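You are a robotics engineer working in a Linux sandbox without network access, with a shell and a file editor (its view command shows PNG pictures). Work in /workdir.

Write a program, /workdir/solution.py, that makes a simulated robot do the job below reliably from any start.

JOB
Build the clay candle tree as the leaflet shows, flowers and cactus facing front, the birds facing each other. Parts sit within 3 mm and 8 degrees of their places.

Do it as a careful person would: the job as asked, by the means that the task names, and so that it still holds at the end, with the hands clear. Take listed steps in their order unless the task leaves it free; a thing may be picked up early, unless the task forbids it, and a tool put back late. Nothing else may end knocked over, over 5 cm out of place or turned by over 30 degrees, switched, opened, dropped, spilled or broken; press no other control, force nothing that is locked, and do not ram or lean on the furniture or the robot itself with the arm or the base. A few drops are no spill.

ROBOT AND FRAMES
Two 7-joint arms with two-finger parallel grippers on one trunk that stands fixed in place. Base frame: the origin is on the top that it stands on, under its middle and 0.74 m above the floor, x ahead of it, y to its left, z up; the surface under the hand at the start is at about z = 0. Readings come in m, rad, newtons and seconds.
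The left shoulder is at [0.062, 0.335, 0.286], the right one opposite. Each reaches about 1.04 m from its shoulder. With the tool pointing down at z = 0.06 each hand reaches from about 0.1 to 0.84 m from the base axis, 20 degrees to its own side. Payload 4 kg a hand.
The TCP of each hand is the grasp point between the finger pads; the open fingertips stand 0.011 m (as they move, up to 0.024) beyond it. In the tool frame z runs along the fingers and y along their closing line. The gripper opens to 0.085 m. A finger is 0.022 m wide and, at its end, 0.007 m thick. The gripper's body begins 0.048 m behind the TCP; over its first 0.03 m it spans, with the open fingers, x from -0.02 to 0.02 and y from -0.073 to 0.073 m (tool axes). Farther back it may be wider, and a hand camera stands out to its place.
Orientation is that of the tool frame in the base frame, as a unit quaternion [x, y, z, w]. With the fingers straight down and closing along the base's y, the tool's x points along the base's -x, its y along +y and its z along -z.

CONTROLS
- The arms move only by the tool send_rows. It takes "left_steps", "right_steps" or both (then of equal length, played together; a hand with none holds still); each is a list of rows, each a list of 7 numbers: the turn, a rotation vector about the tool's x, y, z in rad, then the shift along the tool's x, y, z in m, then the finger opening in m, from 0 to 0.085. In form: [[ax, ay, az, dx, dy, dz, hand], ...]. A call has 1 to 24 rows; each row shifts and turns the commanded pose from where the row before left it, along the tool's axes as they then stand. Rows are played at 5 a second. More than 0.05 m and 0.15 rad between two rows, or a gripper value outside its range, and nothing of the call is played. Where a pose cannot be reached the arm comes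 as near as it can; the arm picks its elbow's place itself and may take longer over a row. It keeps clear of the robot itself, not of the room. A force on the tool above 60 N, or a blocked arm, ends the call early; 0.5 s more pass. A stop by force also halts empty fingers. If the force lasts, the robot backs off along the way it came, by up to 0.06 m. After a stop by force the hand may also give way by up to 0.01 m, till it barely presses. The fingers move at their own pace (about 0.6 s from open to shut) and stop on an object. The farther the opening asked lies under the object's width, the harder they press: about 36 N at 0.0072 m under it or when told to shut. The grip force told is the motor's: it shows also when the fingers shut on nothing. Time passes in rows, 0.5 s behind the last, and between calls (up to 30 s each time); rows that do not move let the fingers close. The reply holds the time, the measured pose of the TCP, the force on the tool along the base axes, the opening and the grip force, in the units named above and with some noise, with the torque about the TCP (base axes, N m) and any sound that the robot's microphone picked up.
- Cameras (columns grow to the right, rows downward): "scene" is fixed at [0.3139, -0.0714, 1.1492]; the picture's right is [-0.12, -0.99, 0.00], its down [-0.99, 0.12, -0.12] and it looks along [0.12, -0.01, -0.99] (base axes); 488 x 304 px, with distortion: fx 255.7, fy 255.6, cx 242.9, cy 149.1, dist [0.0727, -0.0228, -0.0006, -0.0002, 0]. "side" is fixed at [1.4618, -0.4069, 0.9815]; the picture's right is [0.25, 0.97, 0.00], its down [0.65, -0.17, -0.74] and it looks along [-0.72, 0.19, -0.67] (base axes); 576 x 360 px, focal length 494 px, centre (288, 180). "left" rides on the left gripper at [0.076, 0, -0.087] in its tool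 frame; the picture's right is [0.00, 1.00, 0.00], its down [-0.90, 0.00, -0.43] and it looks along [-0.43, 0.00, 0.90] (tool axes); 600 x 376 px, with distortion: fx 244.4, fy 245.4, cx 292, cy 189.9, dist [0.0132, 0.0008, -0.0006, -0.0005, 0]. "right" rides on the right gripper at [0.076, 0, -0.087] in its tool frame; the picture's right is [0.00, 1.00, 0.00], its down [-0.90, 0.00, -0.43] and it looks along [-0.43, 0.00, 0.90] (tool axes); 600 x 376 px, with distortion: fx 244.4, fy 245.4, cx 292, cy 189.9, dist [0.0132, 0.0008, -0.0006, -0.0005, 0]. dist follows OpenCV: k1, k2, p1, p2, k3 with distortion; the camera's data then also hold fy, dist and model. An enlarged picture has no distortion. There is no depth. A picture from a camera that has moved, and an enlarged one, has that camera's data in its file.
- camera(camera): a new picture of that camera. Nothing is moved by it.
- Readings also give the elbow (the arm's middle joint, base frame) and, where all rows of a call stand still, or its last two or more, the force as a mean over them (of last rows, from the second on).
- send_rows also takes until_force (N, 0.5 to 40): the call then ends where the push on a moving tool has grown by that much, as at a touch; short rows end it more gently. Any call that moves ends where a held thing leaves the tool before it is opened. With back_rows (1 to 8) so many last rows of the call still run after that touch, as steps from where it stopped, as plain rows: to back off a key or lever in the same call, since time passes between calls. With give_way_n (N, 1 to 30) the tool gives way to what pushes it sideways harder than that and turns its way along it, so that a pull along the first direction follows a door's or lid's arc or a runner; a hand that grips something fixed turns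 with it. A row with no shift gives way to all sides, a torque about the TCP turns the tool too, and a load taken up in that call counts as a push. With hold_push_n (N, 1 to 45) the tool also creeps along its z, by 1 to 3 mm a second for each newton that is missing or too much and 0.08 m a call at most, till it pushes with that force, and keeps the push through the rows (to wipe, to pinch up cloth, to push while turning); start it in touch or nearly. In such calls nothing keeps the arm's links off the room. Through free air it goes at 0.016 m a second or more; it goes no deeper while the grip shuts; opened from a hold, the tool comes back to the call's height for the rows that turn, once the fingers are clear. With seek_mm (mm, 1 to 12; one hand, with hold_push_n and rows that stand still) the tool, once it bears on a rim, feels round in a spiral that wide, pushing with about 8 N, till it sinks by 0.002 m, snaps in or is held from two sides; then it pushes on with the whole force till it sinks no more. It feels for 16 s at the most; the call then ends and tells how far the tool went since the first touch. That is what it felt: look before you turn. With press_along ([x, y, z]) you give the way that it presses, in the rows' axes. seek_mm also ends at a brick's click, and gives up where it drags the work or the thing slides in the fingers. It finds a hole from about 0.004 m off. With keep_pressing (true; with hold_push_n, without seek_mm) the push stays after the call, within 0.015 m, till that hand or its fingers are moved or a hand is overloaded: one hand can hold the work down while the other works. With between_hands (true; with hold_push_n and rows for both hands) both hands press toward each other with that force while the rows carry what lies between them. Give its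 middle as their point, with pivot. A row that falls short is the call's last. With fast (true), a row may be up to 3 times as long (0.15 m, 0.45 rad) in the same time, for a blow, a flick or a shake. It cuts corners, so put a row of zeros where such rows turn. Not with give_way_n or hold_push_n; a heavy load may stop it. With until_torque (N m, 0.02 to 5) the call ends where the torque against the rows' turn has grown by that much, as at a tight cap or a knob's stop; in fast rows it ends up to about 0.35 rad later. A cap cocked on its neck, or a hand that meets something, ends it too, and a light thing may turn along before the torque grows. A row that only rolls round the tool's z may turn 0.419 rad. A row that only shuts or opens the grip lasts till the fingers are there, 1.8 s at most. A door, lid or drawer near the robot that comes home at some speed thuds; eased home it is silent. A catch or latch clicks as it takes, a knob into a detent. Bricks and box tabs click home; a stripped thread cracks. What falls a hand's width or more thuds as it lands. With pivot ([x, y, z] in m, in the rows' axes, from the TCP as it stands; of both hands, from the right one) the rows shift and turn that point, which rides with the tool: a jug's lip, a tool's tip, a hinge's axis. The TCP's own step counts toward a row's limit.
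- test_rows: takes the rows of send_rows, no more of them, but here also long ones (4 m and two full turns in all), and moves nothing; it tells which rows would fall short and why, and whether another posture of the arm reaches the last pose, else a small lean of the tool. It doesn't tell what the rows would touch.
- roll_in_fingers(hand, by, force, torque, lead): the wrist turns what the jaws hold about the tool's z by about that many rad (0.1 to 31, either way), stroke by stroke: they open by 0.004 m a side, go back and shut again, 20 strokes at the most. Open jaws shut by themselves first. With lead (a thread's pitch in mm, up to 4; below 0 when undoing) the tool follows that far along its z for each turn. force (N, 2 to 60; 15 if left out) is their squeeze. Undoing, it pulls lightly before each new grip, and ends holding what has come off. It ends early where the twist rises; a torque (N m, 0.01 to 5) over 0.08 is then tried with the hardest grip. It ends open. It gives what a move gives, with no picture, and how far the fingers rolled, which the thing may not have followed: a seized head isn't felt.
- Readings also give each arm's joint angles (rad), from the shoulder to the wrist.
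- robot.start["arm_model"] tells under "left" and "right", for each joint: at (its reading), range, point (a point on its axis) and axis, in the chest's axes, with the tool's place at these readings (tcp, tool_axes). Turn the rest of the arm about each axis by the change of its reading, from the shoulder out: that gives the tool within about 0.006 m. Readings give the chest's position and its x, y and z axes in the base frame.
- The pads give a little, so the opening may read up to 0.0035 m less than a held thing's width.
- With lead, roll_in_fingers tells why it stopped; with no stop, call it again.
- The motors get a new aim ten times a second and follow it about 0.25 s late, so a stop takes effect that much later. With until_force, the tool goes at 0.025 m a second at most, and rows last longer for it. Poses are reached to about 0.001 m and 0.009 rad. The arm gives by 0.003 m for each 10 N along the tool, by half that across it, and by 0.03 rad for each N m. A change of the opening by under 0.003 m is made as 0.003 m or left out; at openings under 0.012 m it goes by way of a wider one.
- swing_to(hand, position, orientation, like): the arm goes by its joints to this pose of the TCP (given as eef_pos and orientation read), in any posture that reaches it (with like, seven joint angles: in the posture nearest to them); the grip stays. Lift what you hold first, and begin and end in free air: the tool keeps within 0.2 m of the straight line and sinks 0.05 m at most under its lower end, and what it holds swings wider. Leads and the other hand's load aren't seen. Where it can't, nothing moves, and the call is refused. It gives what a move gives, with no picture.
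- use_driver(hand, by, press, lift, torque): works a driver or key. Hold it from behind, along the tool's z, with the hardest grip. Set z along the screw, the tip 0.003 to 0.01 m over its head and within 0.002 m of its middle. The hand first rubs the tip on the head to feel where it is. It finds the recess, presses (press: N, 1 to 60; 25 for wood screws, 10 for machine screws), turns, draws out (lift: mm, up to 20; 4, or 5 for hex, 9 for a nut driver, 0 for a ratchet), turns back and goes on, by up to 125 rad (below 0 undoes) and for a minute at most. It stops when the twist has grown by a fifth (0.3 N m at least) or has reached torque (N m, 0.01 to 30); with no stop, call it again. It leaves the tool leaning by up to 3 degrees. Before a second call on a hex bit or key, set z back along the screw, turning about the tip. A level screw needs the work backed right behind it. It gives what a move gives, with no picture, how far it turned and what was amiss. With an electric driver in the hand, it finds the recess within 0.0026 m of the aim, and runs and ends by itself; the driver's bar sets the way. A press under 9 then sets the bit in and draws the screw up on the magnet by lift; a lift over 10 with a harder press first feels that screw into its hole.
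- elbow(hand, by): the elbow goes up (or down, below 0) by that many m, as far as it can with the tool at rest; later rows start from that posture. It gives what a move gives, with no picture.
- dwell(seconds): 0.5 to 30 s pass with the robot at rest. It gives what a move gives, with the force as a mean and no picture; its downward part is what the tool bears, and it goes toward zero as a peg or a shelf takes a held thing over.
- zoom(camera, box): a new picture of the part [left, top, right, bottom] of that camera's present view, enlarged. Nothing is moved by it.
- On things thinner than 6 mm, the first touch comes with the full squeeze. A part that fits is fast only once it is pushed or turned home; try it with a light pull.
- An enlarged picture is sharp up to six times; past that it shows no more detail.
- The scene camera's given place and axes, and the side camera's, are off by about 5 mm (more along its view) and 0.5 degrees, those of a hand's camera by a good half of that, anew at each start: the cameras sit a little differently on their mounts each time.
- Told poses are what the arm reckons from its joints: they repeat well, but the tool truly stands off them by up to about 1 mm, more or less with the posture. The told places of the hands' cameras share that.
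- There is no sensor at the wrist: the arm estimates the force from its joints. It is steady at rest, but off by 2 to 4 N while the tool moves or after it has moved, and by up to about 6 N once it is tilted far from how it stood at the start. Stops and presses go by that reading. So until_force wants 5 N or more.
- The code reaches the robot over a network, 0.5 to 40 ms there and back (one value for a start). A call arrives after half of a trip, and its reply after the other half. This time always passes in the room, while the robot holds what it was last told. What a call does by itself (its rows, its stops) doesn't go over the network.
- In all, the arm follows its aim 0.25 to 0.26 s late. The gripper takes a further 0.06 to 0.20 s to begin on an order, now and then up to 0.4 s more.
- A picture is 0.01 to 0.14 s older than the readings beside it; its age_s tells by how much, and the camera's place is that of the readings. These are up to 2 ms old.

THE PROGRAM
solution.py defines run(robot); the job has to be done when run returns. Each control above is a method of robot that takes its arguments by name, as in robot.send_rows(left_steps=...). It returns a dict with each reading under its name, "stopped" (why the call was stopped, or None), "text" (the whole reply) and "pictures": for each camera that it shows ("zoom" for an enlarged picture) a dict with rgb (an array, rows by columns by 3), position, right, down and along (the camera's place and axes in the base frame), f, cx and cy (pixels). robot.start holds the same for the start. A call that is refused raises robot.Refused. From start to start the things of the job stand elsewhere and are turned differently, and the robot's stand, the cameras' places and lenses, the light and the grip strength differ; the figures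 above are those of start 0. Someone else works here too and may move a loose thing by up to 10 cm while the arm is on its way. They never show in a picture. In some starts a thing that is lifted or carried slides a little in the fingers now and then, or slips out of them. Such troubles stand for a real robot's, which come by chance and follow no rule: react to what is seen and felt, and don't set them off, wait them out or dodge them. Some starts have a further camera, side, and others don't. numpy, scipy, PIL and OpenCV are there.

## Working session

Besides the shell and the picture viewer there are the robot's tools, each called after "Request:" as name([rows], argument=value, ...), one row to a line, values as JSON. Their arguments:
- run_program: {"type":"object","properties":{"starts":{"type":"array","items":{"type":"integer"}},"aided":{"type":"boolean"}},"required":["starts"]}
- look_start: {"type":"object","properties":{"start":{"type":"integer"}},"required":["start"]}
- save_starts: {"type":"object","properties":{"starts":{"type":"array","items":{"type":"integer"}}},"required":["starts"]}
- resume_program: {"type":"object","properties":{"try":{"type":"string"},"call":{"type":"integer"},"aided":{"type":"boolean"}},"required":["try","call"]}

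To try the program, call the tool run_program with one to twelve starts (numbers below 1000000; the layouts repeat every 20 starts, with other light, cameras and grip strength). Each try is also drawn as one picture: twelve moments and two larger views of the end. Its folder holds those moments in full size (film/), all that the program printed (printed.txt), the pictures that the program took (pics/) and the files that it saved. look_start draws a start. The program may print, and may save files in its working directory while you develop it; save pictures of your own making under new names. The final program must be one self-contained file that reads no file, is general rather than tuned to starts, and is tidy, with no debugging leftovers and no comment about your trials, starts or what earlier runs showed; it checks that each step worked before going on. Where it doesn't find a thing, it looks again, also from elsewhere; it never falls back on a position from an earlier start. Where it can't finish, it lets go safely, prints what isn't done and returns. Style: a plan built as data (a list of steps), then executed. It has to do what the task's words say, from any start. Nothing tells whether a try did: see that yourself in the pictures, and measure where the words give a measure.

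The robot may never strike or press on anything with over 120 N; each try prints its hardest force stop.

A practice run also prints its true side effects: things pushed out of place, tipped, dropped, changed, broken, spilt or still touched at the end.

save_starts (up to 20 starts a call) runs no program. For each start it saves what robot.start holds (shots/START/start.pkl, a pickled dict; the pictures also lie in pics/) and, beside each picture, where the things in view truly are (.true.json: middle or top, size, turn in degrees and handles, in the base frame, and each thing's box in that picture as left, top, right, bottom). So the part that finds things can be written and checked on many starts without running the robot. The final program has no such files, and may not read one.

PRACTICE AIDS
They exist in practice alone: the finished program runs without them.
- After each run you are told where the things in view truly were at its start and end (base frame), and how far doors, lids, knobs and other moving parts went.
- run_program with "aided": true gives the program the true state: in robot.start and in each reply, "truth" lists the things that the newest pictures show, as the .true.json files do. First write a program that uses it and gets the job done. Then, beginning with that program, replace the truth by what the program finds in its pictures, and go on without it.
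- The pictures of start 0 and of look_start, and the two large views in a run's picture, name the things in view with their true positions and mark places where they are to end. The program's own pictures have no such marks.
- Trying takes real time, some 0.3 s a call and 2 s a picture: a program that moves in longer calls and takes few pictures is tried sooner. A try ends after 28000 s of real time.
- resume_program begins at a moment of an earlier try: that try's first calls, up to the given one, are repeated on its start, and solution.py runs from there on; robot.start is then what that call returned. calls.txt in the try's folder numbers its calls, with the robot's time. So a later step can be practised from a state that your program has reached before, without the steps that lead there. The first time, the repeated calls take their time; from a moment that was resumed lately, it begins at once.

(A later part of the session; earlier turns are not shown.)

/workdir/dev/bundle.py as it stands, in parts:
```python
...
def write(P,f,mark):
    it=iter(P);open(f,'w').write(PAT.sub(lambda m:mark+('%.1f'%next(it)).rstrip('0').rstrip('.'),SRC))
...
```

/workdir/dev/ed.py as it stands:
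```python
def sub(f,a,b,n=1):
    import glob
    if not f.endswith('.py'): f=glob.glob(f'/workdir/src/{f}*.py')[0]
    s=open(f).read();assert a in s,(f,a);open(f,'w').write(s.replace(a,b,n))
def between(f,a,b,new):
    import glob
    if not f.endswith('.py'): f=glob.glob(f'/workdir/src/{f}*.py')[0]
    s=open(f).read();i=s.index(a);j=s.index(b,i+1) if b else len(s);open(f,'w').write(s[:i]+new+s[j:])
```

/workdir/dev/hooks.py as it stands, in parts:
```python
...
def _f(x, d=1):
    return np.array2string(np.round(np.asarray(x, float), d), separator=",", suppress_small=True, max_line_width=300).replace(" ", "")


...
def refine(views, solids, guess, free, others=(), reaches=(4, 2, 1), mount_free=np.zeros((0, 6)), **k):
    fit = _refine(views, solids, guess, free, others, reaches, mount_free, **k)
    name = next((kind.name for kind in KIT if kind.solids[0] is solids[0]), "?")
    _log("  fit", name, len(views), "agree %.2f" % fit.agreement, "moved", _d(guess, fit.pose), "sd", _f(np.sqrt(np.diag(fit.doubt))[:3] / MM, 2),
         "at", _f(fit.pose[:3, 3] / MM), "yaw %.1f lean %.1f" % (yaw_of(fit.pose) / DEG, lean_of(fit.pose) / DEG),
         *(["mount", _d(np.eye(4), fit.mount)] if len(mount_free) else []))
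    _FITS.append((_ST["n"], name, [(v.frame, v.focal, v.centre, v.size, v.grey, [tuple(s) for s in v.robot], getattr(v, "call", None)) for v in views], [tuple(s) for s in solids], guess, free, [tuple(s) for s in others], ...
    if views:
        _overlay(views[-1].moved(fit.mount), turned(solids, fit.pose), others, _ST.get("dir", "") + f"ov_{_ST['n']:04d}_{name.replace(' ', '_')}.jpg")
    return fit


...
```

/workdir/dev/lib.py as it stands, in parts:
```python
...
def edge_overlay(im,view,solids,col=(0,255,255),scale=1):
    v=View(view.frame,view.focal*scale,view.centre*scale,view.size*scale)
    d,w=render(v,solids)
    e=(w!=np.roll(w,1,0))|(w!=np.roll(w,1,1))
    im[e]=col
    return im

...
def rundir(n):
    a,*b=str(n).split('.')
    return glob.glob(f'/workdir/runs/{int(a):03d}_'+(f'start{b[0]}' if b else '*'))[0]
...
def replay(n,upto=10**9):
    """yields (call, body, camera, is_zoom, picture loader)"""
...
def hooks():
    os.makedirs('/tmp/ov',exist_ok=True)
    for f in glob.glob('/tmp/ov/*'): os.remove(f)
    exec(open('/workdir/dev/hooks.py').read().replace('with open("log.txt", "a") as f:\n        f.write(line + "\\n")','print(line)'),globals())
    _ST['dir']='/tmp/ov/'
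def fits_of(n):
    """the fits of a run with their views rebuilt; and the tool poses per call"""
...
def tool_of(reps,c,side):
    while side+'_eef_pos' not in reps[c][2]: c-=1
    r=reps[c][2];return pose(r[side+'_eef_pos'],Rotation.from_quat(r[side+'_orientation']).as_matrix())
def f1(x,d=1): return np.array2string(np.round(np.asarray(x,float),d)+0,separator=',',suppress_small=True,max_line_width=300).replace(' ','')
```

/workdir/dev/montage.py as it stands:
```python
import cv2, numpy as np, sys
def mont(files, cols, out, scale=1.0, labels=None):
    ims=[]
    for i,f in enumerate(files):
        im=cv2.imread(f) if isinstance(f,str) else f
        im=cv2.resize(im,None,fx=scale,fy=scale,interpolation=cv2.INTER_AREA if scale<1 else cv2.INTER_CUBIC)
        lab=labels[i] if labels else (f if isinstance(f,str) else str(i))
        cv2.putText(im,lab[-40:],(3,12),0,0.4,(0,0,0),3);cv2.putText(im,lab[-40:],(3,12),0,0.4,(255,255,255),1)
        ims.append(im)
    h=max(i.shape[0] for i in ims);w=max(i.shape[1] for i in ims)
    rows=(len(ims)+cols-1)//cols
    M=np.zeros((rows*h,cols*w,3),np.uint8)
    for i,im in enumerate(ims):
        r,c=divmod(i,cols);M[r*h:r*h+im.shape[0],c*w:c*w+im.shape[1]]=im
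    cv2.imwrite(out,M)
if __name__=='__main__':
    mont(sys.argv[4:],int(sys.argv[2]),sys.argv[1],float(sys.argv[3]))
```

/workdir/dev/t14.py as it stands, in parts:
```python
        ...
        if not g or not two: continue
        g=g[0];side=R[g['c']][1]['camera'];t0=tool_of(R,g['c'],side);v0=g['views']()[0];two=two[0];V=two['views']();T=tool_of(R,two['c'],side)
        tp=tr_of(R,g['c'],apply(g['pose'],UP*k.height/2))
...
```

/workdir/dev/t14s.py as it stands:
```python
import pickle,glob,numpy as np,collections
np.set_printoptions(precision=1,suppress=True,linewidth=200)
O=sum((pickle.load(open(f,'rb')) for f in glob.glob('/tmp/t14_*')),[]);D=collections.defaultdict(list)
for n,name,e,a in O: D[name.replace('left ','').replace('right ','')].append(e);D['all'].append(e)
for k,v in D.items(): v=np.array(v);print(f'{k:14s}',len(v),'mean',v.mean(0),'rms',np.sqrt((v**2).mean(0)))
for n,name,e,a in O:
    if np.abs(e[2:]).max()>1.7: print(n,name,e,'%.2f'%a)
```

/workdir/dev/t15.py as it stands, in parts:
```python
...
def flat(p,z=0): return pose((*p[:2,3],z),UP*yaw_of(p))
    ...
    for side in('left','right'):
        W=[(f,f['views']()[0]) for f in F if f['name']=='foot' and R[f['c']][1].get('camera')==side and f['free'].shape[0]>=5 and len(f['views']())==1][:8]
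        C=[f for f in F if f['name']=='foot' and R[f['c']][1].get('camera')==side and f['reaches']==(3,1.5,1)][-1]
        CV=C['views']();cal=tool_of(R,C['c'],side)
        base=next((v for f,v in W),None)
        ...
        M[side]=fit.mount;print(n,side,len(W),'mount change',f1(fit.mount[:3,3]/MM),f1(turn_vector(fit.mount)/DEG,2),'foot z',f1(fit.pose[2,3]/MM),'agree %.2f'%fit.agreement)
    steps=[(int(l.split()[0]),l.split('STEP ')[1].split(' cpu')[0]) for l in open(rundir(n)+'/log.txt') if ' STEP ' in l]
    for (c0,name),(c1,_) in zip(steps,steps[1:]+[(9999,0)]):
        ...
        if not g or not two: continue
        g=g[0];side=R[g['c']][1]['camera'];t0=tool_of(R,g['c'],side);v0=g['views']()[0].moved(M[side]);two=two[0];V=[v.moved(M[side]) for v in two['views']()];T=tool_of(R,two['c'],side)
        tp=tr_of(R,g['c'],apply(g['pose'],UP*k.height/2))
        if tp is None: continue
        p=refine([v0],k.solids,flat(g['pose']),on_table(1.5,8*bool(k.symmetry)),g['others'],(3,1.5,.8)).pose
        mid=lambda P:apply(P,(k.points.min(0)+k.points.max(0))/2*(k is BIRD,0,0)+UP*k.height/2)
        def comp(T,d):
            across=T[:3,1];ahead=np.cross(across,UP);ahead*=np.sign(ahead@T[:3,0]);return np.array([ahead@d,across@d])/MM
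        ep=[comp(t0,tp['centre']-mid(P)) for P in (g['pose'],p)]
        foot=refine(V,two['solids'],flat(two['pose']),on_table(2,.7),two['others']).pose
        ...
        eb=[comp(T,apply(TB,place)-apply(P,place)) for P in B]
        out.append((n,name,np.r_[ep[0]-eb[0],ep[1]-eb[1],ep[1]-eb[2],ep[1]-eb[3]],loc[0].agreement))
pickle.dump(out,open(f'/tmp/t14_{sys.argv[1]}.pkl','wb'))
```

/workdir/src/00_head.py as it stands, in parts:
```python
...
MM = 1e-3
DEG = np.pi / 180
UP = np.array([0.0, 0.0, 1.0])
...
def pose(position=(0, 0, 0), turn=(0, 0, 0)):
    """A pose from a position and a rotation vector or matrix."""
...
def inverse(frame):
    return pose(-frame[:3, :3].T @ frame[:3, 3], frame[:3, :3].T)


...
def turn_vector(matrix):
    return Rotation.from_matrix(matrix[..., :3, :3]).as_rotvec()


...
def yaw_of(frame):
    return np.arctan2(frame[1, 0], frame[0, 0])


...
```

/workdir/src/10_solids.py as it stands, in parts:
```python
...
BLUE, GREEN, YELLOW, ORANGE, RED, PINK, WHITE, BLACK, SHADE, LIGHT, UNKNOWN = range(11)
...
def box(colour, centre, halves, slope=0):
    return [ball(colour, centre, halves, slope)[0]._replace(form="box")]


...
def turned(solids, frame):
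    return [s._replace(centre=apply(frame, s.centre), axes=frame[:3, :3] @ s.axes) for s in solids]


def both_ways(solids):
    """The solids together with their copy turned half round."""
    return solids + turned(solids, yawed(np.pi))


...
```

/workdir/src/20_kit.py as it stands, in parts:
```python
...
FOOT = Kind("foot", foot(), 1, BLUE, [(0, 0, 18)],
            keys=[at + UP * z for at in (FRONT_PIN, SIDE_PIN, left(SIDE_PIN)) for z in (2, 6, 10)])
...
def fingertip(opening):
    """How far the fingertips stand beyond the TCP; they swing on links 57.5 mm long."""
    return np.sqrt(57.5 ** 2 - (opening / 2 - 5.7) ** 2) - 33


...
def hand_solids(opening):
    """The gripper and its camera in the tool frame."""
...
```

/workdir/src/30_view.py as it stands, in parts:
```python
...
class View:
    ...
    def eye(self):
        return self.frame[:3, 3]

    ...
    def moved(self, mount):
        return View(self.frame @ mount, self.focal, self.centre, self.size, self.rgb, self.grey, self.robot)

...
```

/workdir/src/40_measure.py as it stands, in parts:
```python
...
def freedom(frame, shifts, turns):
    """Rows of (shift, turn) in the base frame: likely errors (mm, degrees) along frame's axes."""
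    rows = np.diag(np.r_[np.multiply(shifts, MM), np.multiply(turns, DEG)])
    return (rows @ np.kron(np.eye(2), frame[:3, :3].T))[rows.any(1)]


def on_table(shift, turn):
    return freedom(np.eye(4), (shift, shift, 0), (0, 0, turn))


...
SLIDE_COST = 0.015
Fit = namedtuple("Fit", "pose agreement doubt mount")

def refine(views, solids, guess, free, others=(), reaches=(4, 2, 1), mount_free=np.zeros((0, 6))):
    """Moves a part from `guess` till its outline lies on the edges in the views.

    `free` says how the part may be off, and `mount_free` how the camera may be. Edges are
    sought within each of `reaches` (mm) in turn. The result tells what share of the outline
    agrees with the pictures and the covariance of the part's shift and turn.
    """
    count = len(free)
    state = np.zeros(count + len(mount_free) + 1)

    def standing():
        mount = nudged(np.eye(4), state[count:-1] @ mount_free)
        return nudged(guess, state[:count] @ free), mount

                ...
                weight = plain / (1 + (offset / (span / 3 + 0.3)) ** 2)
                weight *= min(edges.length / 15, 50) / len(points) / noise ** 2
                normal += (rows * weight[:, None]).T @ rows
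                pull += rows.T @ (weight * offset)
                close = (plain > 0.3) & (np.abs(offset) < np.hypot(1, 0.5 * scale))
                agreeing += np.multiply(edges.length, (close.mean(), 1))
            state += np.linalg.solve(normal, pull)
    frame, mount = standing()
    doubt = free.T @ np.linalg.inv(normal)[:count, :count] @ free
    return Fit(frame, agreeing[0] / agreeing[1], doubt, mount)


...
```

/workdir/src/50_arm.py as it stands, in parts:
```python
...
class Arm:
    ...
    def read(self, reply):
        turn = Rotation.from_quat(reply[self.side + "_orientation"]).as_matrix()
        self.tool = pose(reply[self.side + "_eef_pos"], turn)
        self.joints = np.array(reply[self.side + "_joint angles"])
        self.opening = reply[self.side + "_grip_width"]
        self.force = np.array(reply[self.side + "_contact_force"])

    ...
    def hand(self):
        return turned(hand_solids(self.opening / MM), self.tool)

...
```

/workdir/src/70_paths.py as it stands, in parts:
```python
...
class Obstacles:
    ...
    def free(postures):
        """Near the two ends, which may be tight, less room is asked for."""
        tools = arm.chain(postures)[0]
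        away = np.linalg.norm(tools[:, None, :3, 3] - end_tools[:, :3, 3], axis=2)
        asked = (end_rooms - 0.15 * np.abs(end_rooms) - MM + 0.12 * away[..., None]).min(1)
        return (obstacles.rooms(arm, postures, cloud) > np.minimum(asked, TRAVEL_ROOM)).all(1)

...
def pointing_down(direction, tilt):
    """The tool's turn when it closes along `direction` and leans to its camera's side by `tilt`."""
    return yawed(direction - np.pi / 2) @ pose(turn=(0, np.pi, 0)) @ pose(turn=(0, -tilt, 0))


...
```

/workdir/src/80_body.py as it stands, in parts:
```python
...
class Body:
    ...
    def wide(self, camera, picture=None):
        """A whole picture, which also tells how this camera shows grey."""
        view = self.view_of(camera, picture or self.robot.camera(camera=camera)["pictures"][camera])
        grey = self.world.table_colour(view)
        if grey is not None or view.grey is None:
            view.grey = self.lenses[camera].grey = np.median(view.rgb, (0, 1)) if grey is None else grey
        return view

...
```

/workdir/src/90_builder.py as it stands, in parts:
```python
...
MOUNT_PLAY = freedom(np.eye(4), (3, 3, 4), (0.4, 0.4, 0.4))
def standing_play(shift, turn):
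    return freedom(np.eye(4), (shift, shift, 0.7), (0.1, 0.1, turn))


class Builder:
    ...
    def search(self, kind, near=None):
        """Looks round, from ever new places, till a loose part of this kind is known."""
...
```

```bash
cd /workdir/dev; python3 - <<'E'
s=open('t15.py').read()
s=s.replace("f['free'].shape[0]>=5 and","f['reaches']==(4,2,1) and")
s=s.replace("CV=C['views']();","CV=[f for f in F if f['c']==C['c']][0]['views']();")
open('t15.py','w').write(s)
E
export OMP_NUM_THREADS=1 OPENBLAS_NUM_THREADS=1; rm -f /tmp/t14*; time (python3 t15.py 12.11 12.6 12.0 12.13 12.8 12.5 &  python3 t15.py 12.3 12.4 12.7 12.1 12.10; wait); python3 t14s.py
```

```text
12.11 left 4 mount change [-0.7,0.4,-0.1] [-0.01,0.09,0.] foot z 1.2 agree 0.88
12.11 right 7 mount change [0.1,1.2,-0.1] [0.15,-0.02,0.13] foot z -0.6 agree 0.80
12.6 left 2 mount change [-0.3,-0.4,-1.1] [-0.1,0.05,-0.08] foot z -1.1 agree 0.83
12.6 right 8 mount change [0.1,2.2,-1.1] [0.1,-0.03,-0.05] foot z 1. agree 0.86
12.0 right 8 mount change [0.2,0.1,-0.6] [-0.03,-0.02,-0.1] foot z -0.1 agree 0.85
12.13 left 3 mount change [0.5,2.8,-1.2] [0.28,-0.06,-0.01] foot z 0.3 agree 0.82
12.13 right 8 mount change [0.6,-0.5,0.2] [-0.07,-0.07,0.02] foot z 0. agree 0.86
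12.8 left 1 mount change [0.3,-0.4,0.2] [-0.02,-0.05,-0.03] foot z 1.3 agree 0.88
12.8 right 2 mount change [-0.3,-0.1,0.7] [0.1,0.05,0.01] foot z -0.6 agree 0.89
12.5 left 1 mount change [-0.1,-0.5,0.6] [0.01,0.,0.04] foot z 1.3 agree 0.86
12.5 right 1 mount change [1.3,0.6,0.1] [0.12,-0.2,0.08] foot z 0.4 agree 0.83
12.3 left 3 mount change [0.7,-0.4,0.3] [0.,-0.09,-0.07] foot z -0.3 agree 0.87
12.3 right 8 mount change [0.1,-0.5,1.3] [0.05,0.03,0.07] foot z 0.6 agree 0.85
12.4 left 3 mount change [0.9,-1.3,1.1] [-0.01,-0.08,-0.1] foot z 0.4 agree 0.86
12.4 right 8 mount change [-0.3,-0.3,0.4] [-0.03,0.04,-0.01] foot z 0.5 agree 0.87
12.7 left 3 mount change [0.8,-0.8,0.2] [-0.03,-0.08,-0.07] foot z 0.6 agree 0.88
12.7 right 8 mount change [-0.4,-1.,0.8] [-0.02,0.04,-0.01] foot z 0.2 agree 0.86
12.1 right 8 mount change [1.1,2.8,-0.8] [0.27,-0.17,0.2] foot z 1.3 agree 0.76
12.10 left 3 mount change [0.5,-0.2,0.5] [0.05,-0.07,0.04] foot z -0.1 agree 0.82
cactus         11 mean [-0.7  0.1 -0.2  0.3  0.1 -0.   0.   0. ] rms [1.  0.6 1.2 0.7 1.  0.6 1.1 0.6]
all            110 mean [-0.5  0.  -0.2  0.  -0.  -0.  -0.1 -0. ] rms [1.1 0.7 1.  0.7 1.  0.7 0.9 0.7]
pineapple      21 mean [-0.9 -0.  -0.1 -0.1 -0.  -0.1 -0.  -0.1] rms [1.3 0.6 0.9 0.6 0.9 0.6 0.9 0.6]
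long bough     8 mean [-0.1  0.2 -0.   0.1 -0.   0.1 -0.   0.1] rms [0.6 0.7 0.6 0.5 0.6 0.5 0.6 0.5]
yellow flower  16 mean [-0.6  0.   0.  -0.   0.  -0.1 -0.  -0. ] rms [1.2 0.7 1.1 0.7 1.  0.7 1.1 0.7]
pink flower    16 mean [-0.5  0.3 -0.2  0.3 -0.1  0.3 -0.2  0.3] rms [1.1 1.  1.  0.9 0.8 1.  0.9 0.9]
tall bead      8 mean [-0.8 -0.1 -0.2 -0.1  0.4 -0.1 -0.  -0.1] rms [1.2 0.5 1.5 0.4 1.6 0.4 1.4 0.4]
short bough    5 mean [-0.6 -0.1 -0.6 -0.1 -0.6 -0.1 -0.6 -0.1] rms [1.  0.3 0.8 0.3 0.8 0.3 0.8 0.3]
short bead     5 mean [ 0.6  0.  -0.1 -0.1  0.2  0.   0.7  0.1] rms [0.9 0.4 0.5 0.2 0.8 0.4 0.8 0.4]
bird           10 mean [-0.7 -0.2 -0.4 -0.2 -0.3 -0.3 -0.5 -0.2] rms [1.  1.2 0.6 1.2 0.5 1.2 0.7 1.2]
top cup        5 mean [ 0.4  0.1  0.   0.  -0.4 -0.1 -0.   0. ] rms [0.8 0.4 0.9 0.5 1.5 0.6 0.7 0.3]
cup            5 mean [-0.1 -0.4 -0.3 -0.4 -0.2 -0.4 -0.3 -0.4] rms [0.8 0.5 0.9 0.6 0.9 0.5 0.8 0.6]
12.11 left yellow flower [-3.3 -1.5 -2.  -1.4 -1.4 -1.4 -1.5 -1.4] 0.92
12.11 right pink flower [-2.9  1.2 -2.5  1.3 -2.2  1.2 -2.5  1.3] 1.00
12.11 tall bead [-2.7 -0.4 -3.4 -0.2 -3.  -0.1 -3.2 -0.3] 0.97
12.13 right bird [-0.8 -1.8 -0.5 -1.8 -0.3 -1.9 -0.6 -1.8] 0.98
12.8 cactus [-0.9 -0.5 -1.8 -0.2 -1.3 -0.7 -1.4 -0.6] 1.00
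12.3 top cup [ 0.3  0.4 -0.2 -0.2 -2.3  0.1  0.1  0.3] 0.78
12.4 right pineapple [-2.8 -1.2 -1.9 -1.6 -1.4 -1.3 -1.5 -1.2] 1.00
12.4 left pink flower [ 0.3  1.9 -0.3  1.7 -0.3  1.8 -0.2  1.7] 0.82
12.4 right bird [-0.4 -1.6 -0.3 -1.6 -0.1 -1.7 -0.4 -1.5] 0.97
12.7 right bird [ 0.4  2.8  0.   2.8 -0.1  2.6 -0.2  2.9] 0.91
12.1 cactus [-0.5 -0.4  1.9 -0.   1.6 -0.4  1.9 -0.4] 1.00
12.1 right yellow flower [ 0.4 -0.9  3.  -1.1  2.7 -1.   2.8 -1. ] 0.87
12.1 tall bead [-0.8 -0.3  2.2 -0.3  2.8 -0.2  1.7 -0.4] 0.92
12.10 cactus [ 0.9 -0.2  1.4 -0.3  1.8 -0.2  1.7 -0.2] 0.99
real	0m37.826s
user	1m12.448s
sys	0m0.436s
```

```bash
cd /workdir/dev; cat > t16.py <<'E'
from lib import *
n=sys.argv[1];ims=[]
for c,b,cam,z,pic in replay(n,int(sys.argv[2])):
    if cam=='scene' or z: continue
    arm=[a for a in b.arms if a.side==cam][0];v=b.wide(cam,pic())
    if c in map(int,sys.argv[3:]):
        im=np.ascontiguousarray(v.rgb[...,::-1].astype(np.uint8));im=(255*(im/255.)**.7).astype(np.uint8);im=cv2.resize(im,None,fx=4,fy=4,interpolation=cv2.INTER_CUBIC)
        edge_overlay(im,v,arm.hand(),scale=4);cv2.imwrite(f'/tmp/f{c}.png',im[800:1500,600:1800])
E
grep -n "camera" ../runs/012_start11/calls.txt | head -14 | cut -c1-80; python3 t16.py 12.11 160 8 151; python3 montage.py /tmp/m.png 1 0.8 /tmp/f8.png /tmp/f151.png
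```

```text
2:2 8.9 s camera
5:5 10.5 s camera
7:7 13.2 s camera
14:14 22.1 s camera
21:21 29.4 s camera
27:27 38.1 s camera
33:33 47.6 s camera
37:37 53.2 s camera
42:42 60.4 s camera
63:63 85.6 s camera
84:84 112.0 s camera
107:107 150.3 s camera
113:113 159.8 s camera
115:115 160.3 s camera[ WARN:0@0.006] global loadsave.cpp:275 findDecoder imread_('/tmp/f8.png'): can't open/read file: check file path/integrity
Traceback (most recent call last):
  File "/workdir/dev/montage.py", line 17, in <module>
    mont(sys.argv[4:],int(sys.argv[2]),sys.argv[1],float(sys.argv[3]))
    ~~~~^^^^^^^^^^^^^^^^^^^^^^^^^^^^^^^^^^^^^^^^^^^^^^^^^^^^^^^^^^^^^^
  File "/workdir/dev/montage.py", line 6, in mont
    im=cv2.resize(im,None,fx=scale,fy=scale,interpolation=cv2.INTER_AREA if scale<1 else cv2.INTER_CUBIC)
cv2.error: OpenCV(4.12.0) /io/opencv/modules/imgproc/src/resize.cpp:4208: error: (-215:Assertion failed) !ssize.empty() in function 'resize'
```

```bash
cd /workdir/dev; python3 t16.py 12.11 160 7 151; python3 montage.py /tmp/m.png 1 0.8 /tmp/f7.png /tmp/f151.png
```

```text
(no output)
```

View /tmp/m.png

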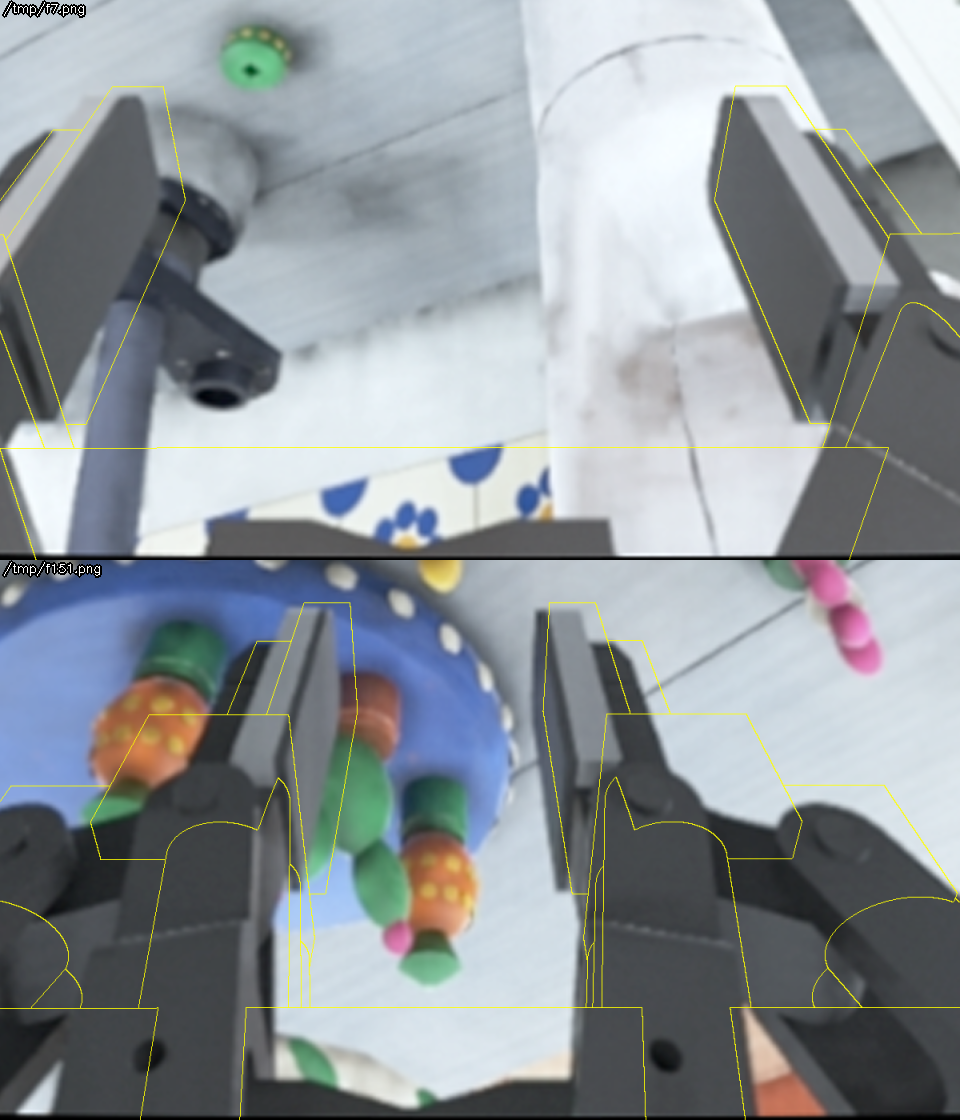

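```bash
cd /workdir/dev; cat > t17.py <<'E'
from lib import *
def pads(opening,tip=None): return both_ways(box(BLACK,(0,opening/2+3.75,fingertip(opening)-18.75),(11,3.75,18.75)))
res=[]
for n in sys.argv[1:]:
    F,R=fits_of(n);cal={}
    for l in open(rundir(n)+'/log.txt'):
        m=re.search(r'CALIBRATED (\w+) (\[.*?\])(\[.*?\])',l)
        if m: cal[m[1]]=pose(np.array(eval(m[2]))*MM,np.array(eval(m[3]))*DEG)
    exact={}
    for f in F:
        side=R[f['c']][1].get('camera')
        if f['reaches'] in((4,2,1),(6,3,1.5)) and side in cal and side not in exact: exact[side]=inverse(tool_of(R,f['c'],side))@f['views']()[-1].frame
    o={'left':[],'right':[]}
    for c,b,cam,z,pic in replay(n,36):
        if cam=='scene' or z: continue
        arm=[a for a in b.arms if a.side==cam][0];v=b.wide(cam,pic());op=arm.opening/MM
        if op<80: continue
        rest=[s for s in hand_solids(op)][1:];k=len(hand_solids(op))-6;rest=[s for i,s in enumerate(hand_solids(op)) if i not in(0,k//2)]
        v.robot=turned(rest,arm.tool);row=[]
        for M in (arm.mount,exact.get(cam,arm.mount)):
            v.frame=arm.tool@M
            fit=refine([v],pads(op),arm.tool,freedom(v.frame,(3,3,3),(0,0,0)),(),(4,2,1));row+=[*(v.frame[:3,:3].T@(fit.pose[:3,3]-arm.tool[:3,3])/MM),fit.agreement]
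        o[cam].append(row)
    for cam,r in o.items():
        if r: r=np.array(r);m=np.median(r,0);res.append(m);print(n,cam,len(r),'told',f1(m[:3]),'cal',f1(m[4:7]),'sd',f1(r[:,4:7].std(0),2),'agree',f1(r[:,7],1))
res=np.array(res);print('mean',f1(res.mean(0),2),'sd',f1(res.std(0),2))
E
export OMP_NUM_THREADS=1 OPENBLAS_NUM_THREADS=1; python3 t17.py 12.11 12.6 12.0 12.13 12.8 12.5 12.3 12.4 12.7 12.1 12.10
```

```text
12.11 left 2 told [2.4,0.,3.5] cal [0.,-0.1,0.] sd [0.,0.3,0.42] agree [0.8,0.7]
12.11 right 4 told [-2.5,-1.,-1.9] cal [0.,-0.8,2.3] sd [0.04,0.23,0.27] agree [0.6,0.6,0.7,0.9]
12.6 left 4 told [2.1,-4.1,4.1] cal [-0.1,-0.4,2.2] sd [0.04,0.08,0.11] agree [0.7,0.7,0.7,0.7]
12.6 right 2 told [0.3,-0.1,-0.5] cal [-0.6,-1.6,1.1] sd [0.01,0.22,0.22] agree [0.7,0.8]
12.0 left 4 told [-3.,-0.1,-0.4] cal [-3.,-0.1,-0.4] sd [0.02,0.1,0.27] agree [0.7,0.7,0.7,0.8]
12.0 right 2 told [1.1,1.5,0.3] cal [-0.3,-0.2,1.1] sd [0.,0.25,0.29] agree [0.5,0.7]
12.13 left 4 told [-0.4,-1.3,1.7] cal [-0.5,-2.4,0.5] sd [0.03,0.17,0.21] agree [0.7,0.7,0.7,0.8]
12.13 right 3 told [3.1,3.7,-1.1] cal [-0.4,0.5,0.6] sd [0.03,0.11,0.07] agree [0.7,0.7,0.6]
12.8 left 4 told [0.9,2.3,0.4] cal [-0.3,1.3,-0.5] sd [0.02,0.19,0.2] agree [0.8,0.8,0.8,0.8]
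12.8 right 2 told [2.5,1.8,3.4] cal [0.,0.,1.] sd [0.02,0.02,0.] agree [0.8,0.8]
12.5 left 4 told [1.9,-1.2,-2.4] cal [-0.5,1.,-1.3] sd [0.04,0.24,0.31] agree [0.8,0.8,0.8,0.8]
12.5 right 3 told [1.5,-0.5,1.5] cal [0.3,-0.3,-0.1] sd [0.01,0.19,0.27] agree [0.8,0.8,0.8]
12.3 left 4 told [2.4,-2.8,-1.1] cal [-0.4,0.4,0.5] sd [0.05,0.15,0.2] agree [0.7,0.8,0.7,0.8]
12.3 right 3 told [4.7,-1.8,-1.2] cal [-0.1,1.3,-0.7] sd [0.03,0.25,0.28] agree [0.7,0.8,0.8]
12.4 left 4 told [-0.2,-1.,0.9] cal [-0.4,1.5,-1.2] sd [0.02,0.18,0.29] agree [0.8,0.8,0.7,0.8]
12.4 right 3 told [-1.2,-0.4,4.5] cal [0.2,0.4,1.2] sd [0.01,0.19,0.26] agree [0.8,0.8,0.8]
12.7 left 4 told [-2.8,-3.9,1.7] cal [-0.7,1.,-1.1] sd [0.04,0.19,0.27] agree [0.8,0.7,0.8,0.9]
12.7 right 2 told [-1.,3.,3.3] cal [0.1,0.6,0.] sd [0.,0.06,0.09] agree [0.8,0.8]
12.1 left 4 told [-0.6,0.9,0.6] cal [-0.6,0.9,0.6] sd [0.01,0.17,0.28] agree [0.8,0.8,0.8,0.8]
12.1 right 3 told [3.5,0.3,-0.9] cal [-0.2,-0.9,0.7] sd [0.03,0.09,0.22] agree [0.8,0.8,0.6]
12.10 left 2 told [1.2,-2.7,0.7] cal [-0.3,0.3,-0.3] sd [0.01,0.05,0.06] agree [0.8,0.8]
12.10 right 4 told [0.2,0.5,5.4] cal [0.2,0.5,5.4] sd [0.01,0.09,0.07] agree [0.7,0.7,0.8,0.8]
mean [0.74,-0.32,1.03,0.71,-0.35,0.13,0.53,0.75] sd [2.03,2.,2.15,0.08,0.64,0.93,1.43,0.04]
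```

```bash
cd /workdir/dev; cat > /tmp/p.py <<'E'
from ed import *
sub('40','"pose agreement doubt mount"','"pose agreement mount mount_free"')
sub('40','''    agrees with the pictures and the covariance of the part's shift and turn.''','''    agrees with the pictures, and how the camera may still be off.''')
sub('40','''    doubt = free.T @ np.linalg.inv(normal)[:count, :count] @ free
    return Fit(frame, agreeing[0] / agreeing[1], doubt, mount)''','''    doubt = np.linalg.cholesky(np.linalg.inv(normal)[count:-1, count:-1])
    return Fit(frame, agreeing[0] / agreeing[1], mount, doubt.T @ mount_free)''')
sub('/workdir/dev/hooks.py',''' "sd", _f(np.sqrt(np.diag(fit.doubt))[:3] / MM, 2),''','')
s=open('t14.py').read()
s=s.replace("    steps=[","""    M={};PV={'left':[],'right':[]}
    for c,b,cam,z,pic in replay(n,36):
        if cam=='scene' or z: continue
        arm=[a for a in b.arms if a.side==cam][0];v=b.wide(cam,pic());op=arm.opening/MM
        if op<80: continue
        k=len(hand_solids(op))-6;v.robot=[s for i,s in enumerate(hand_solids(op)) if i not in(0,k//2)];v.frame=arm.mount;PV[cam].append((v,op))
    for side in('left','right'):
        W=[f for f in F if R[f['c']][1].get('camera')==side and f['reaches'] in((4,2,1),(6,3,1.5))]
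        if not W: continue
        now=inverse(tool_of(R,W[0]['c'],side))@W[0]['views']()[-1].frame
        op=np.mean([o for v,o in PV[side]]);pads=both_ways(box(BLACK,(0,op/2+3.75,fingertip(op)-18.75),(11,3.75,18.75)))
        pf=refine([v for v,o in PV[side]],pads,np.eye(4),np.zeros((0,6)),(),(6,3,1.5,1),MOUNT_PLAY);mount=PV[side][0][0].frame@pf.mount
        C=[f for f in F if f['name']=='foot' and R[f['c']][1].get('camera')==side and f['reaches']==(3,1.5,1)][-1]
        CV=[v.moved(pf.mount) for v in [f for f in F if f['c']==C['c']][0]['views']()]
        fit=refine(CV,FOOT.solids,flat(C['pose']),standing_play(3,1),C['others'],(7,3,1.5,1),pf.mount_free)
        M[side]=inverse(now)@mount@fit.mount;print(n,side,'mount change',f1(M[side][:3,3]/MM),f1(turn_vector(M[side])/DEG,2),'foot z',f1(fit.pose[2,3]/MM),'agree %.2f %.2f'%(pf.agreement,fit.agreement))
    steps=[""")
s=s.replace("v0=g['views']()[0];two=two[0];V=two['views']()","v0=g['views']()[0].moved(M[side]);two=two[0];V=[v.moved(M[side]) for v in two['views']()]")
s=s.replace("""        p=refine([v0],k.solids,flat(g['pose']),on_table(1.5,8*bool(k.symmetry)),g['others'],(3,1.5,.8)).pose
""","""        h=[f for f in G if f['reaches']==(6,3,1.5) and f['c']<g['c']][-1];hv=h['views']()[0].moved(M[side]);P3=[]
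        for zz,ah in((0.01,1.5),(.4,.4),(.3,.25)):
            q=refine([hv],k.solids,pose((*h['pose'][:2,3],0),UP*yaw_of(g['pose'])),freedom(np.eye(4),(3,3,zz),(0,0,8*(k.symmetry in(1,2)))),h['others'],(4,2,1)).pose
            P3.append(refine([v0],k.solids,q,freedom(pointing_down(yaw_of(t0[:,[1,0,2,3]]),0),(ah,1.5,zz),(0,0,8*bool(k.symmetry))),g['others'],(3,1.5,.8)).pose)
""").replace("for P in (g['pose'],p)]","for P in P3]")
s=s.replace("np.r_[ep[0]-eb[0],ep[1]-eb[1],ep[1]-eb[2],ep[1]-eb[3]]","np.r_[ep[0]-eb[1],ep[1]-eb[1],ep[2]-eb[1],ep[2]-eb[3]]")
s=s.replace("out=[]\n","out=[]\nMOUNT_PLAY=freedom(np.eye(4),(3,3,4),(.4,.4,.4))\n")
open('t15.py','w').write(s)
E
PYTHONPATH=. python3 /tmp/p.py; export OMP_NUM_THREADS=1 OPENBLAS_NUM_THREADS=1; rm -f /tmp/t14*; time (python3 t15.py 12.11 12.6 12.0 12.13 12.8 12.5 &  python3 t15.py 12.3 12.4 12.7 12.1 12.10; wait); python3 t14s.py
```

```text
12.11 left mount change [0.2,-1.2,-0.3] [-0.18,-0.03,-0.01] foot z 0.1 agree 0.53 0.88
12.11 right mount change [-0.1,0.4,-2.2] [-0.26,0.01,-0.02] foot z 2.1 agree 0.69 0.81
12.6 left mount change [-0.1,-0.8,-2.2] [-0.36,0.01,0.01] foot z 0.6 agree 0.57 0.84
12.6 right mount change [0.7,0.9,-1.4] [-0.08,-0.11,-0.05] foot z 0.7 agree 0.81 0.86
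12.0 right mount change [0.4,0.3,-0.9] [-0.09,-0.06,-0.04] foot z 0.6 agree 0.62 0.87
12.13 left mount change [0.4,1.7,-1.7] [0.01,0.,-0.05] foot z 0.1 agree 0.76 0.85
12.13 right mount change [0.5,-1.3,-0.8] [-0.28,-0.08,0.01] foot z 0.5 agree 0.69 0.86
12.8 left mount change [0.4,-1.6,0.4] [-0.15,-0.05,0.] foot z 0.6 agree 0.79 0.88
12.8 right mount change [0.1,-0.1,-0.6] [-0.07,-0.01,0.] foot z 0.9 agree 0.79 0.88
12.5 left mount change [0.6,-1.9,0.6] [-0.14,-0.09,0.] foot z 0.5 agree 0.81 0.84
12.5 right mount change [-0.4,-0.4,-0.4] [-0.11,0.06,-0.01] foot z 0.7 agree 0.80 0.85
12.3 left mount change [0.5,-1.4,-0.9] [-0.26,-0.06,-0.01] foot z 0.6 agree 0.78 0.86
12.3 right mount change [0.2,-1.9,0.2] [-0.19,-0.03,0.04] foot z 0.4 agree 0.74 0.88
12.4 left mount change [0.4,-2.6,0.1] [-0.32,-0.03,-0.06] foot z 0.7 agree 0.78 0.83
12.4 right mount change [-0.2,-1.,-0.3] [-0.17,0.03,0.01] foot z 0.7 agree 0.79 0.88
12.7 left mount change [0.9,-1.8,0.1] [-0.19,-0.09,-0.04] foot z 0.2 agree 0.80 0.87
12.7 right mount change [-0.1,-1.,0.1] [-0.08,0.02,0.01] foot z 0.7 agree 0.77 0.88
12.1 right mount change [0.3,0.2,-1.4] [-0.14,-0.04,-0.01] foot z 1.5 agree 0.71 0.86
12.10 left mount change [0.5,-0.7,-0.1] [-0.08,-0.07,0.] foot z 0.5 agree 0.75 0.84
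cactus         11 mean [-0.2  0.1  0.   0.1  0.   0.1  0.1  0. ] rms [0.8 0.7 0.7 0.7 0.7 0.7 0.7 0.6]
all            110 mean [-0.3 -0.  -0.4 -0.  -0.3 -0.  -0.2 -0. ] rms [0.9 0.7 0.8 0.7 0.8 0.7 0.8 0.7]
pineapple      21 mean [-0.2 -0.1 -0.2 -0.1 -0.1 -0.1 -0.1 -0.1] rms [0.8 0.6 0.7 0.6 0.7 0.6 0.7 0.6]
long bough     8 mean [-0.9 -0.  -0.6  0.  -0.6  0.  -0.6  0. ] rms [1.  0.6 0.9 0.6 0.9 0.6 0.9 0.6]
yellow flower  16 mean [ 0.1 -0.  -0.  -0.   0.  -0.  -0.  -0. ] rms [0.9 0.7 0.7 0.7 0.7 0.7 0.7 0.7]
pink flower    16 mean [-0.1  0.3 -0.3  0.3 -0.3  0.3 -0.3  0.3] rms [0.7 0.9 0.7 0.9 0.7 0.9 0.6 0.9]
tall bead      8 mean [-1.  -0.  -0.9 -0.  -0.8 -0.  -0.3 -0.1] rms [1.4 0.4 1.2 0.4 1.1 0.4 1.1 0.5]
short bough    5 mean [-1.2 -0.1 -1.2 -0.2 -1.2 -0.2 -1.2 -0.2] rms [1.4 0.3 1.4 0.3 1.4 0.3 1.4 0.3]
short bead     5 mean [-0.5 -0.1 -0.6 -0.1 -0.6 -0.1  0.5  0. ] rms [0.6 0.2 0.9 0.2 0.8 0.2 0.6 0.3]
bird           10 mean [-0.4 -0.2 -0.6 -0.2 -0.5 -0.2 -0.6 -0.2] rms [0.5 1.2 0.8 1.2 0.6 1.2 0.7 1.2]
top cup        5 mean [-0.2  0.  -0.4  0.  -0.3  0.  -0.1  0.1] rms [1.1 0.4 1.1 0.4 1.1 0.4 0.8 0.3]
cup            5 mean [-0.3 -0.4 -0.3 -0.4 -0.3 -0.4 -0.2 -0.4] rms [0.8 0.6 1.  0.6 0.8 0.6 0.8 0.6]
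12.11 tall bead [-3.4  0.6 -2.7  0.7 -2.5  0.7 -1.9  0.7] 0.97
12.13 right bird [-0.5 -1.8 -1.3 -1.8 -1.1 -1.8 -1.2 -1.8] 0.96
12.3 left yellow flower [ 1.5 -0.1  1.5 -0.1  1.8 -0.1  1.9 -0.1] 0.89
12.4 left pink flower [-0.5  1.8 -0.8  1.8 -0.7  1.8 -0.5  1.8] 0.80
12.4 top cup [-1.8  0.9 -1.8  0.9 -1.7  0.9 -0.7  0.6] 0.00
12.7 right bird [ 0.3  2.8  0.   2.8  0.1  2.8 -0.2  2.8] 0.93
real	1m19.951s
user	2m36.094s
sys	0m0.840s
```

```bash
cd /workdir/dev; sed -i 's/pads=both_ways(box(BLACK,(0,op\/2+3.75,fingertip(op)-18.75),(11,3.75,18.75)))/DX,DZ,DY=eval(os.environ["PAD"]);pads=both_ways(box(BLACK,(0,op\/2+3.75+DY,fingertip(op)-18.75+DZ),(11+DX,3.75,18.75)))/' t15.py
export OMP_NUM_THREADS=1 OPENBLAS_NUM_THREADS=1
for P in "0,-0.7,0" "0.6,-0.5,0"; do export PAD=$P; rm -f /tmp/t14*; (python3 t15.py 12.11 12.6 12.0 12.13 12.8 12.5 &  python3 t15.py 12.3 12.4 12.7 12.1 12.10; wait) > /tmp/o.txt; echo $P; python3 - <<'E'
import re,numpy as np
a=np.array([[*eval(m[1]),*eval(m[2]),float(m[3]),float(m[4])] for m in re.finditer(r'change (\S+) (\S+) foot z (\S+) agree (\S+)',open('/tmp/o.txt').read())]);print(a.mean(0).round(2),a.std(0).round(2))
E
python3 t14s.py | cut -c1-130; done
```

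```text
0,-0.7,0
[ 0.25 -0.43 -0.92 -0.16 -0.03 -0.02  1.13  0.76] [0.32 1.07 0.73 0.08 0.04 0.03 0.45 0.06]
cactus         11 mean [ 0.3  0.1 -0.2  0.1 -0.1  0.2 -0.1  0. ] rms [0.9 0.7 0.8 0.7 0.7 0.7 0.7 0.6]
all            110 mean [-0.1 -0.  -0.4 -0.  -0.3 -0.  -0.3 -0. ] rms [0.9 0.7 0.9 0.7 0.8 0.7 0.8 0.7]
pineapple      21 mean [-0.  -0.1 -0.2 -0.1 -0.1 -0.1 -0.1 -0.1] rms [0.8 0.6 0.8 0.6 0.8 0.6 0.7 0.6]
long bough     8 mean [-0.9 -0.  -0.5  0.  -0.5  0.  -0.5  0. ] rms [1.1 0.6 0.9 0.6 0.9 0.6 0.9 0.6]
yellow flower  16 mean [ 0.3 -0.  -0.1 -0.   0.1 -0.  -0.1 -0. ] rms [0.9 0.7 0.7 0.7 0.7 0.7 0.7 0.7]
pink flower    16 mean [ 0.1  0.3 -0.3  0.3 -0.3  0.3 -0.3  0.3] rms [0.7 0.9 0.7 0.9 0.7 0.9 0.7 0.9]
tall bead      8 mean [-0.6 -0.2 -0.9 -0.1 -0.8 -0.2 -0.3 -0.2] rms [1.  0.4 1.2 0.4 1.1 0.4 1.  0.4]
short bough    5 mean [-1.4 -0.1 -1.4 -0.2 -1.4 -0.2 -1.4 -0.2] rms [1.5 0.3 1.5 0.3 1.5 0.3 1.5 0.3]
short bead     5 mean [-0.3 -0.1 -0.7 -0.1 -0.6 -0.1  0.4  0.1] rms [0.5 0.2 0.9 0.2 0.8 0.2 0.6 0.4]
bird           10 mean [-0.2 -0.2 -0.8 -0.2 -0.6 -0.2 -0.6 -0.2] rms [0.5 1.3 0.9 1.2 0.7 1.2 0.8 1.2]
top cup        5 mean [ 0.   0.  -0.4  0.  -0.2  0.1 -0.1  0.1] rms [1.  0.4 1.  0.4 1.  0.4 0.8 0.3]
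cup            5 mean [-0.3 -0.4 -0.5 -0.4 -0.3 -0.4 -0.3 -0.4] rms [0.8 0.6 1.  0.6 0.9 0.6 0.8 0.6]
12.11 tall bead [-2.4 -0.3 -2.4 -0.3 -2.2 -0.3 -1.6 -0.3] 0.97
12.0 short bough [-1.8 -0.3 -1.8 -0.4 -1.8 -0.4 -1.8 -0.4] 0.00
12.13 right bird [-0.4 -1.9 -1.4 -1.8 -1.3 -1.8 -1.3 -1.8] 0.98
12.3 left yellow flower [ 1.8 -0.1  1.5 -0.1  1.8 -0.1  1.8 -0.1] 0.92
12.3 short bough [-1.7 -0.2 -1.7 -0.3 -1.7 -0.3 -1.7 -0.3] 0.00
12.4 left pink flower [-0.4  1.8 -0.8  1.8 -0.7  1.8 -0.5  1.8] 0.81
12.4 top cup [-1.7  0.8 -1.7  0.8 -1.6  0.8 -0.7  0.5] 0.00
12.7 short bough [-1.8  0.4 -1.8  0.3 -1.8  0.3 -1.8  0.3] 0.00
12.7 right bird [ 0.4  2.8 -0.2  2.8 -0.   2.8 -0.2  2.8] 0.95
12.1 right yellow flower [ 2.6 -1.1  1.6 -1.1  1.7 -1.1  1.4 -1.1] 0.94
0.6,-0.5,0
[ 0.23  0.13 -0.82 -0.07 -0.03 -0.01  1.16  0.67] [0.39 1.23 0.86 0.14 0.06 0.03 0.55 0.09]
cactus         11 mean [ 0.5  0.1 -0.3  0.1 -0.2  0.1 -0.2  0. ] rms [0.9 0.7 1.1 0.7 0.9 0.7 1.  0.6]
all            110 mean [ 0.1 -0.  -0.3 -0.  -0.2 -0.  -0.2 -0. ] rms [0.9 0.7 0.9 0.7 0.8 0.7 0.8 0.7]
pineapple      21 mean [ 0.1 -0.1 -0.3 -0.1 -0.1 -0.1 -0.1 -0.1] rms [0.9 0.6 0.8 0.6 0.7 0.6 0.7 0.6]
long bough     8 mean [-0.3  0.  -0.   0.1 -0.   0.1 -0.   0.1] rms [0.8 0.6 0.8 0.6 0.8 0.6 0.8 0.6]
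yellow flower  16 mean [ 0.4 -0.  -0.   0.   0.1  0.  -0.1 -0. ] rms [1.  0.7 0.7 0.7 0.7 0.7 0.7 0.7]
pink flower    16 mean [ 0.3  0.3 -0.3  0.3 -0.2  0.3 -0.4  0.3] rms [0.8 0.9 0.7 0.9 0.7 0.9 0.7 0.9]
tall bead      8 mean [-0.1 -0.  -0.8 -0.  -0.6 -0.  -0.2 -0.1] rms [1.6 0.5 1.3 0.4 1.2 0.5 1.  0.5]
short bough    5 mean [-0.9 -0.  -0.9 -0.1 -0.9 -0.1 -0.9 -0.1] rms [1.1 0.3 1.1 0.3 1.1 0.3 1.1 0.3]
short bead     5 mean [ 0.1 -0.1 -0.3 -0.1 -0.3 -0.1  0.4 -0. ] rms [0.5 0.2 0.8 0.2 0.8 0.2 0.6 0.4]
bird           10 mean [ 0.  -0.3 -0.7 -0.2 -0.5 -0.2 -0.6 -0.2] rms [0.4 1.3 0.8 1.2 0.6 1.2 0.7 1.2]
top cup        5 mean [ 0.7  0.   0.2  0.   0.3  0.  -0.   0.1] rms [1.2 0.4 1.  0.4 1.  0.4 0.8 0.3]
cup            5 mean [-0.1 -0.4 -0.3 -0.4 -0.2 -0.4 -0.2 -0.4] rms [0.8 0.6 0.9 0.6 0.8 0.6 0.8 0.6]
12.11 tall bead [-3.9  0.7 -3.4  0.8 -3.2  0.8 -2.   0.7] 0.95
12.6 cactus [-0.4  1.3  1.8  1.3  1.5  1.3  1.6  0.7] 1.00
12.13 right bird [-0.2 -1.9 -1.4 -1.8 -1.2 -1.8 -1.2 -1.8] 0.99
12.3 left yellow flower [ 1.9 -0.1  1.4 -0.1  1.7 -0.1  1.7 -0.1] 0.94
12.4 left pink flower [-0.2  1.8 -0.6  1.8 -0.5  1.8 -0.5  1.8] 0.85
12.7 right bird [ 0.6  2.8  0.1  2.8  0.1  2.9 -0.1  2.9] 1.00
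12.1 right yellow flower [ 2.8 -1.1  1.6 -1.1  1.7 -1.1  1.4 -1. ] 0.90
```

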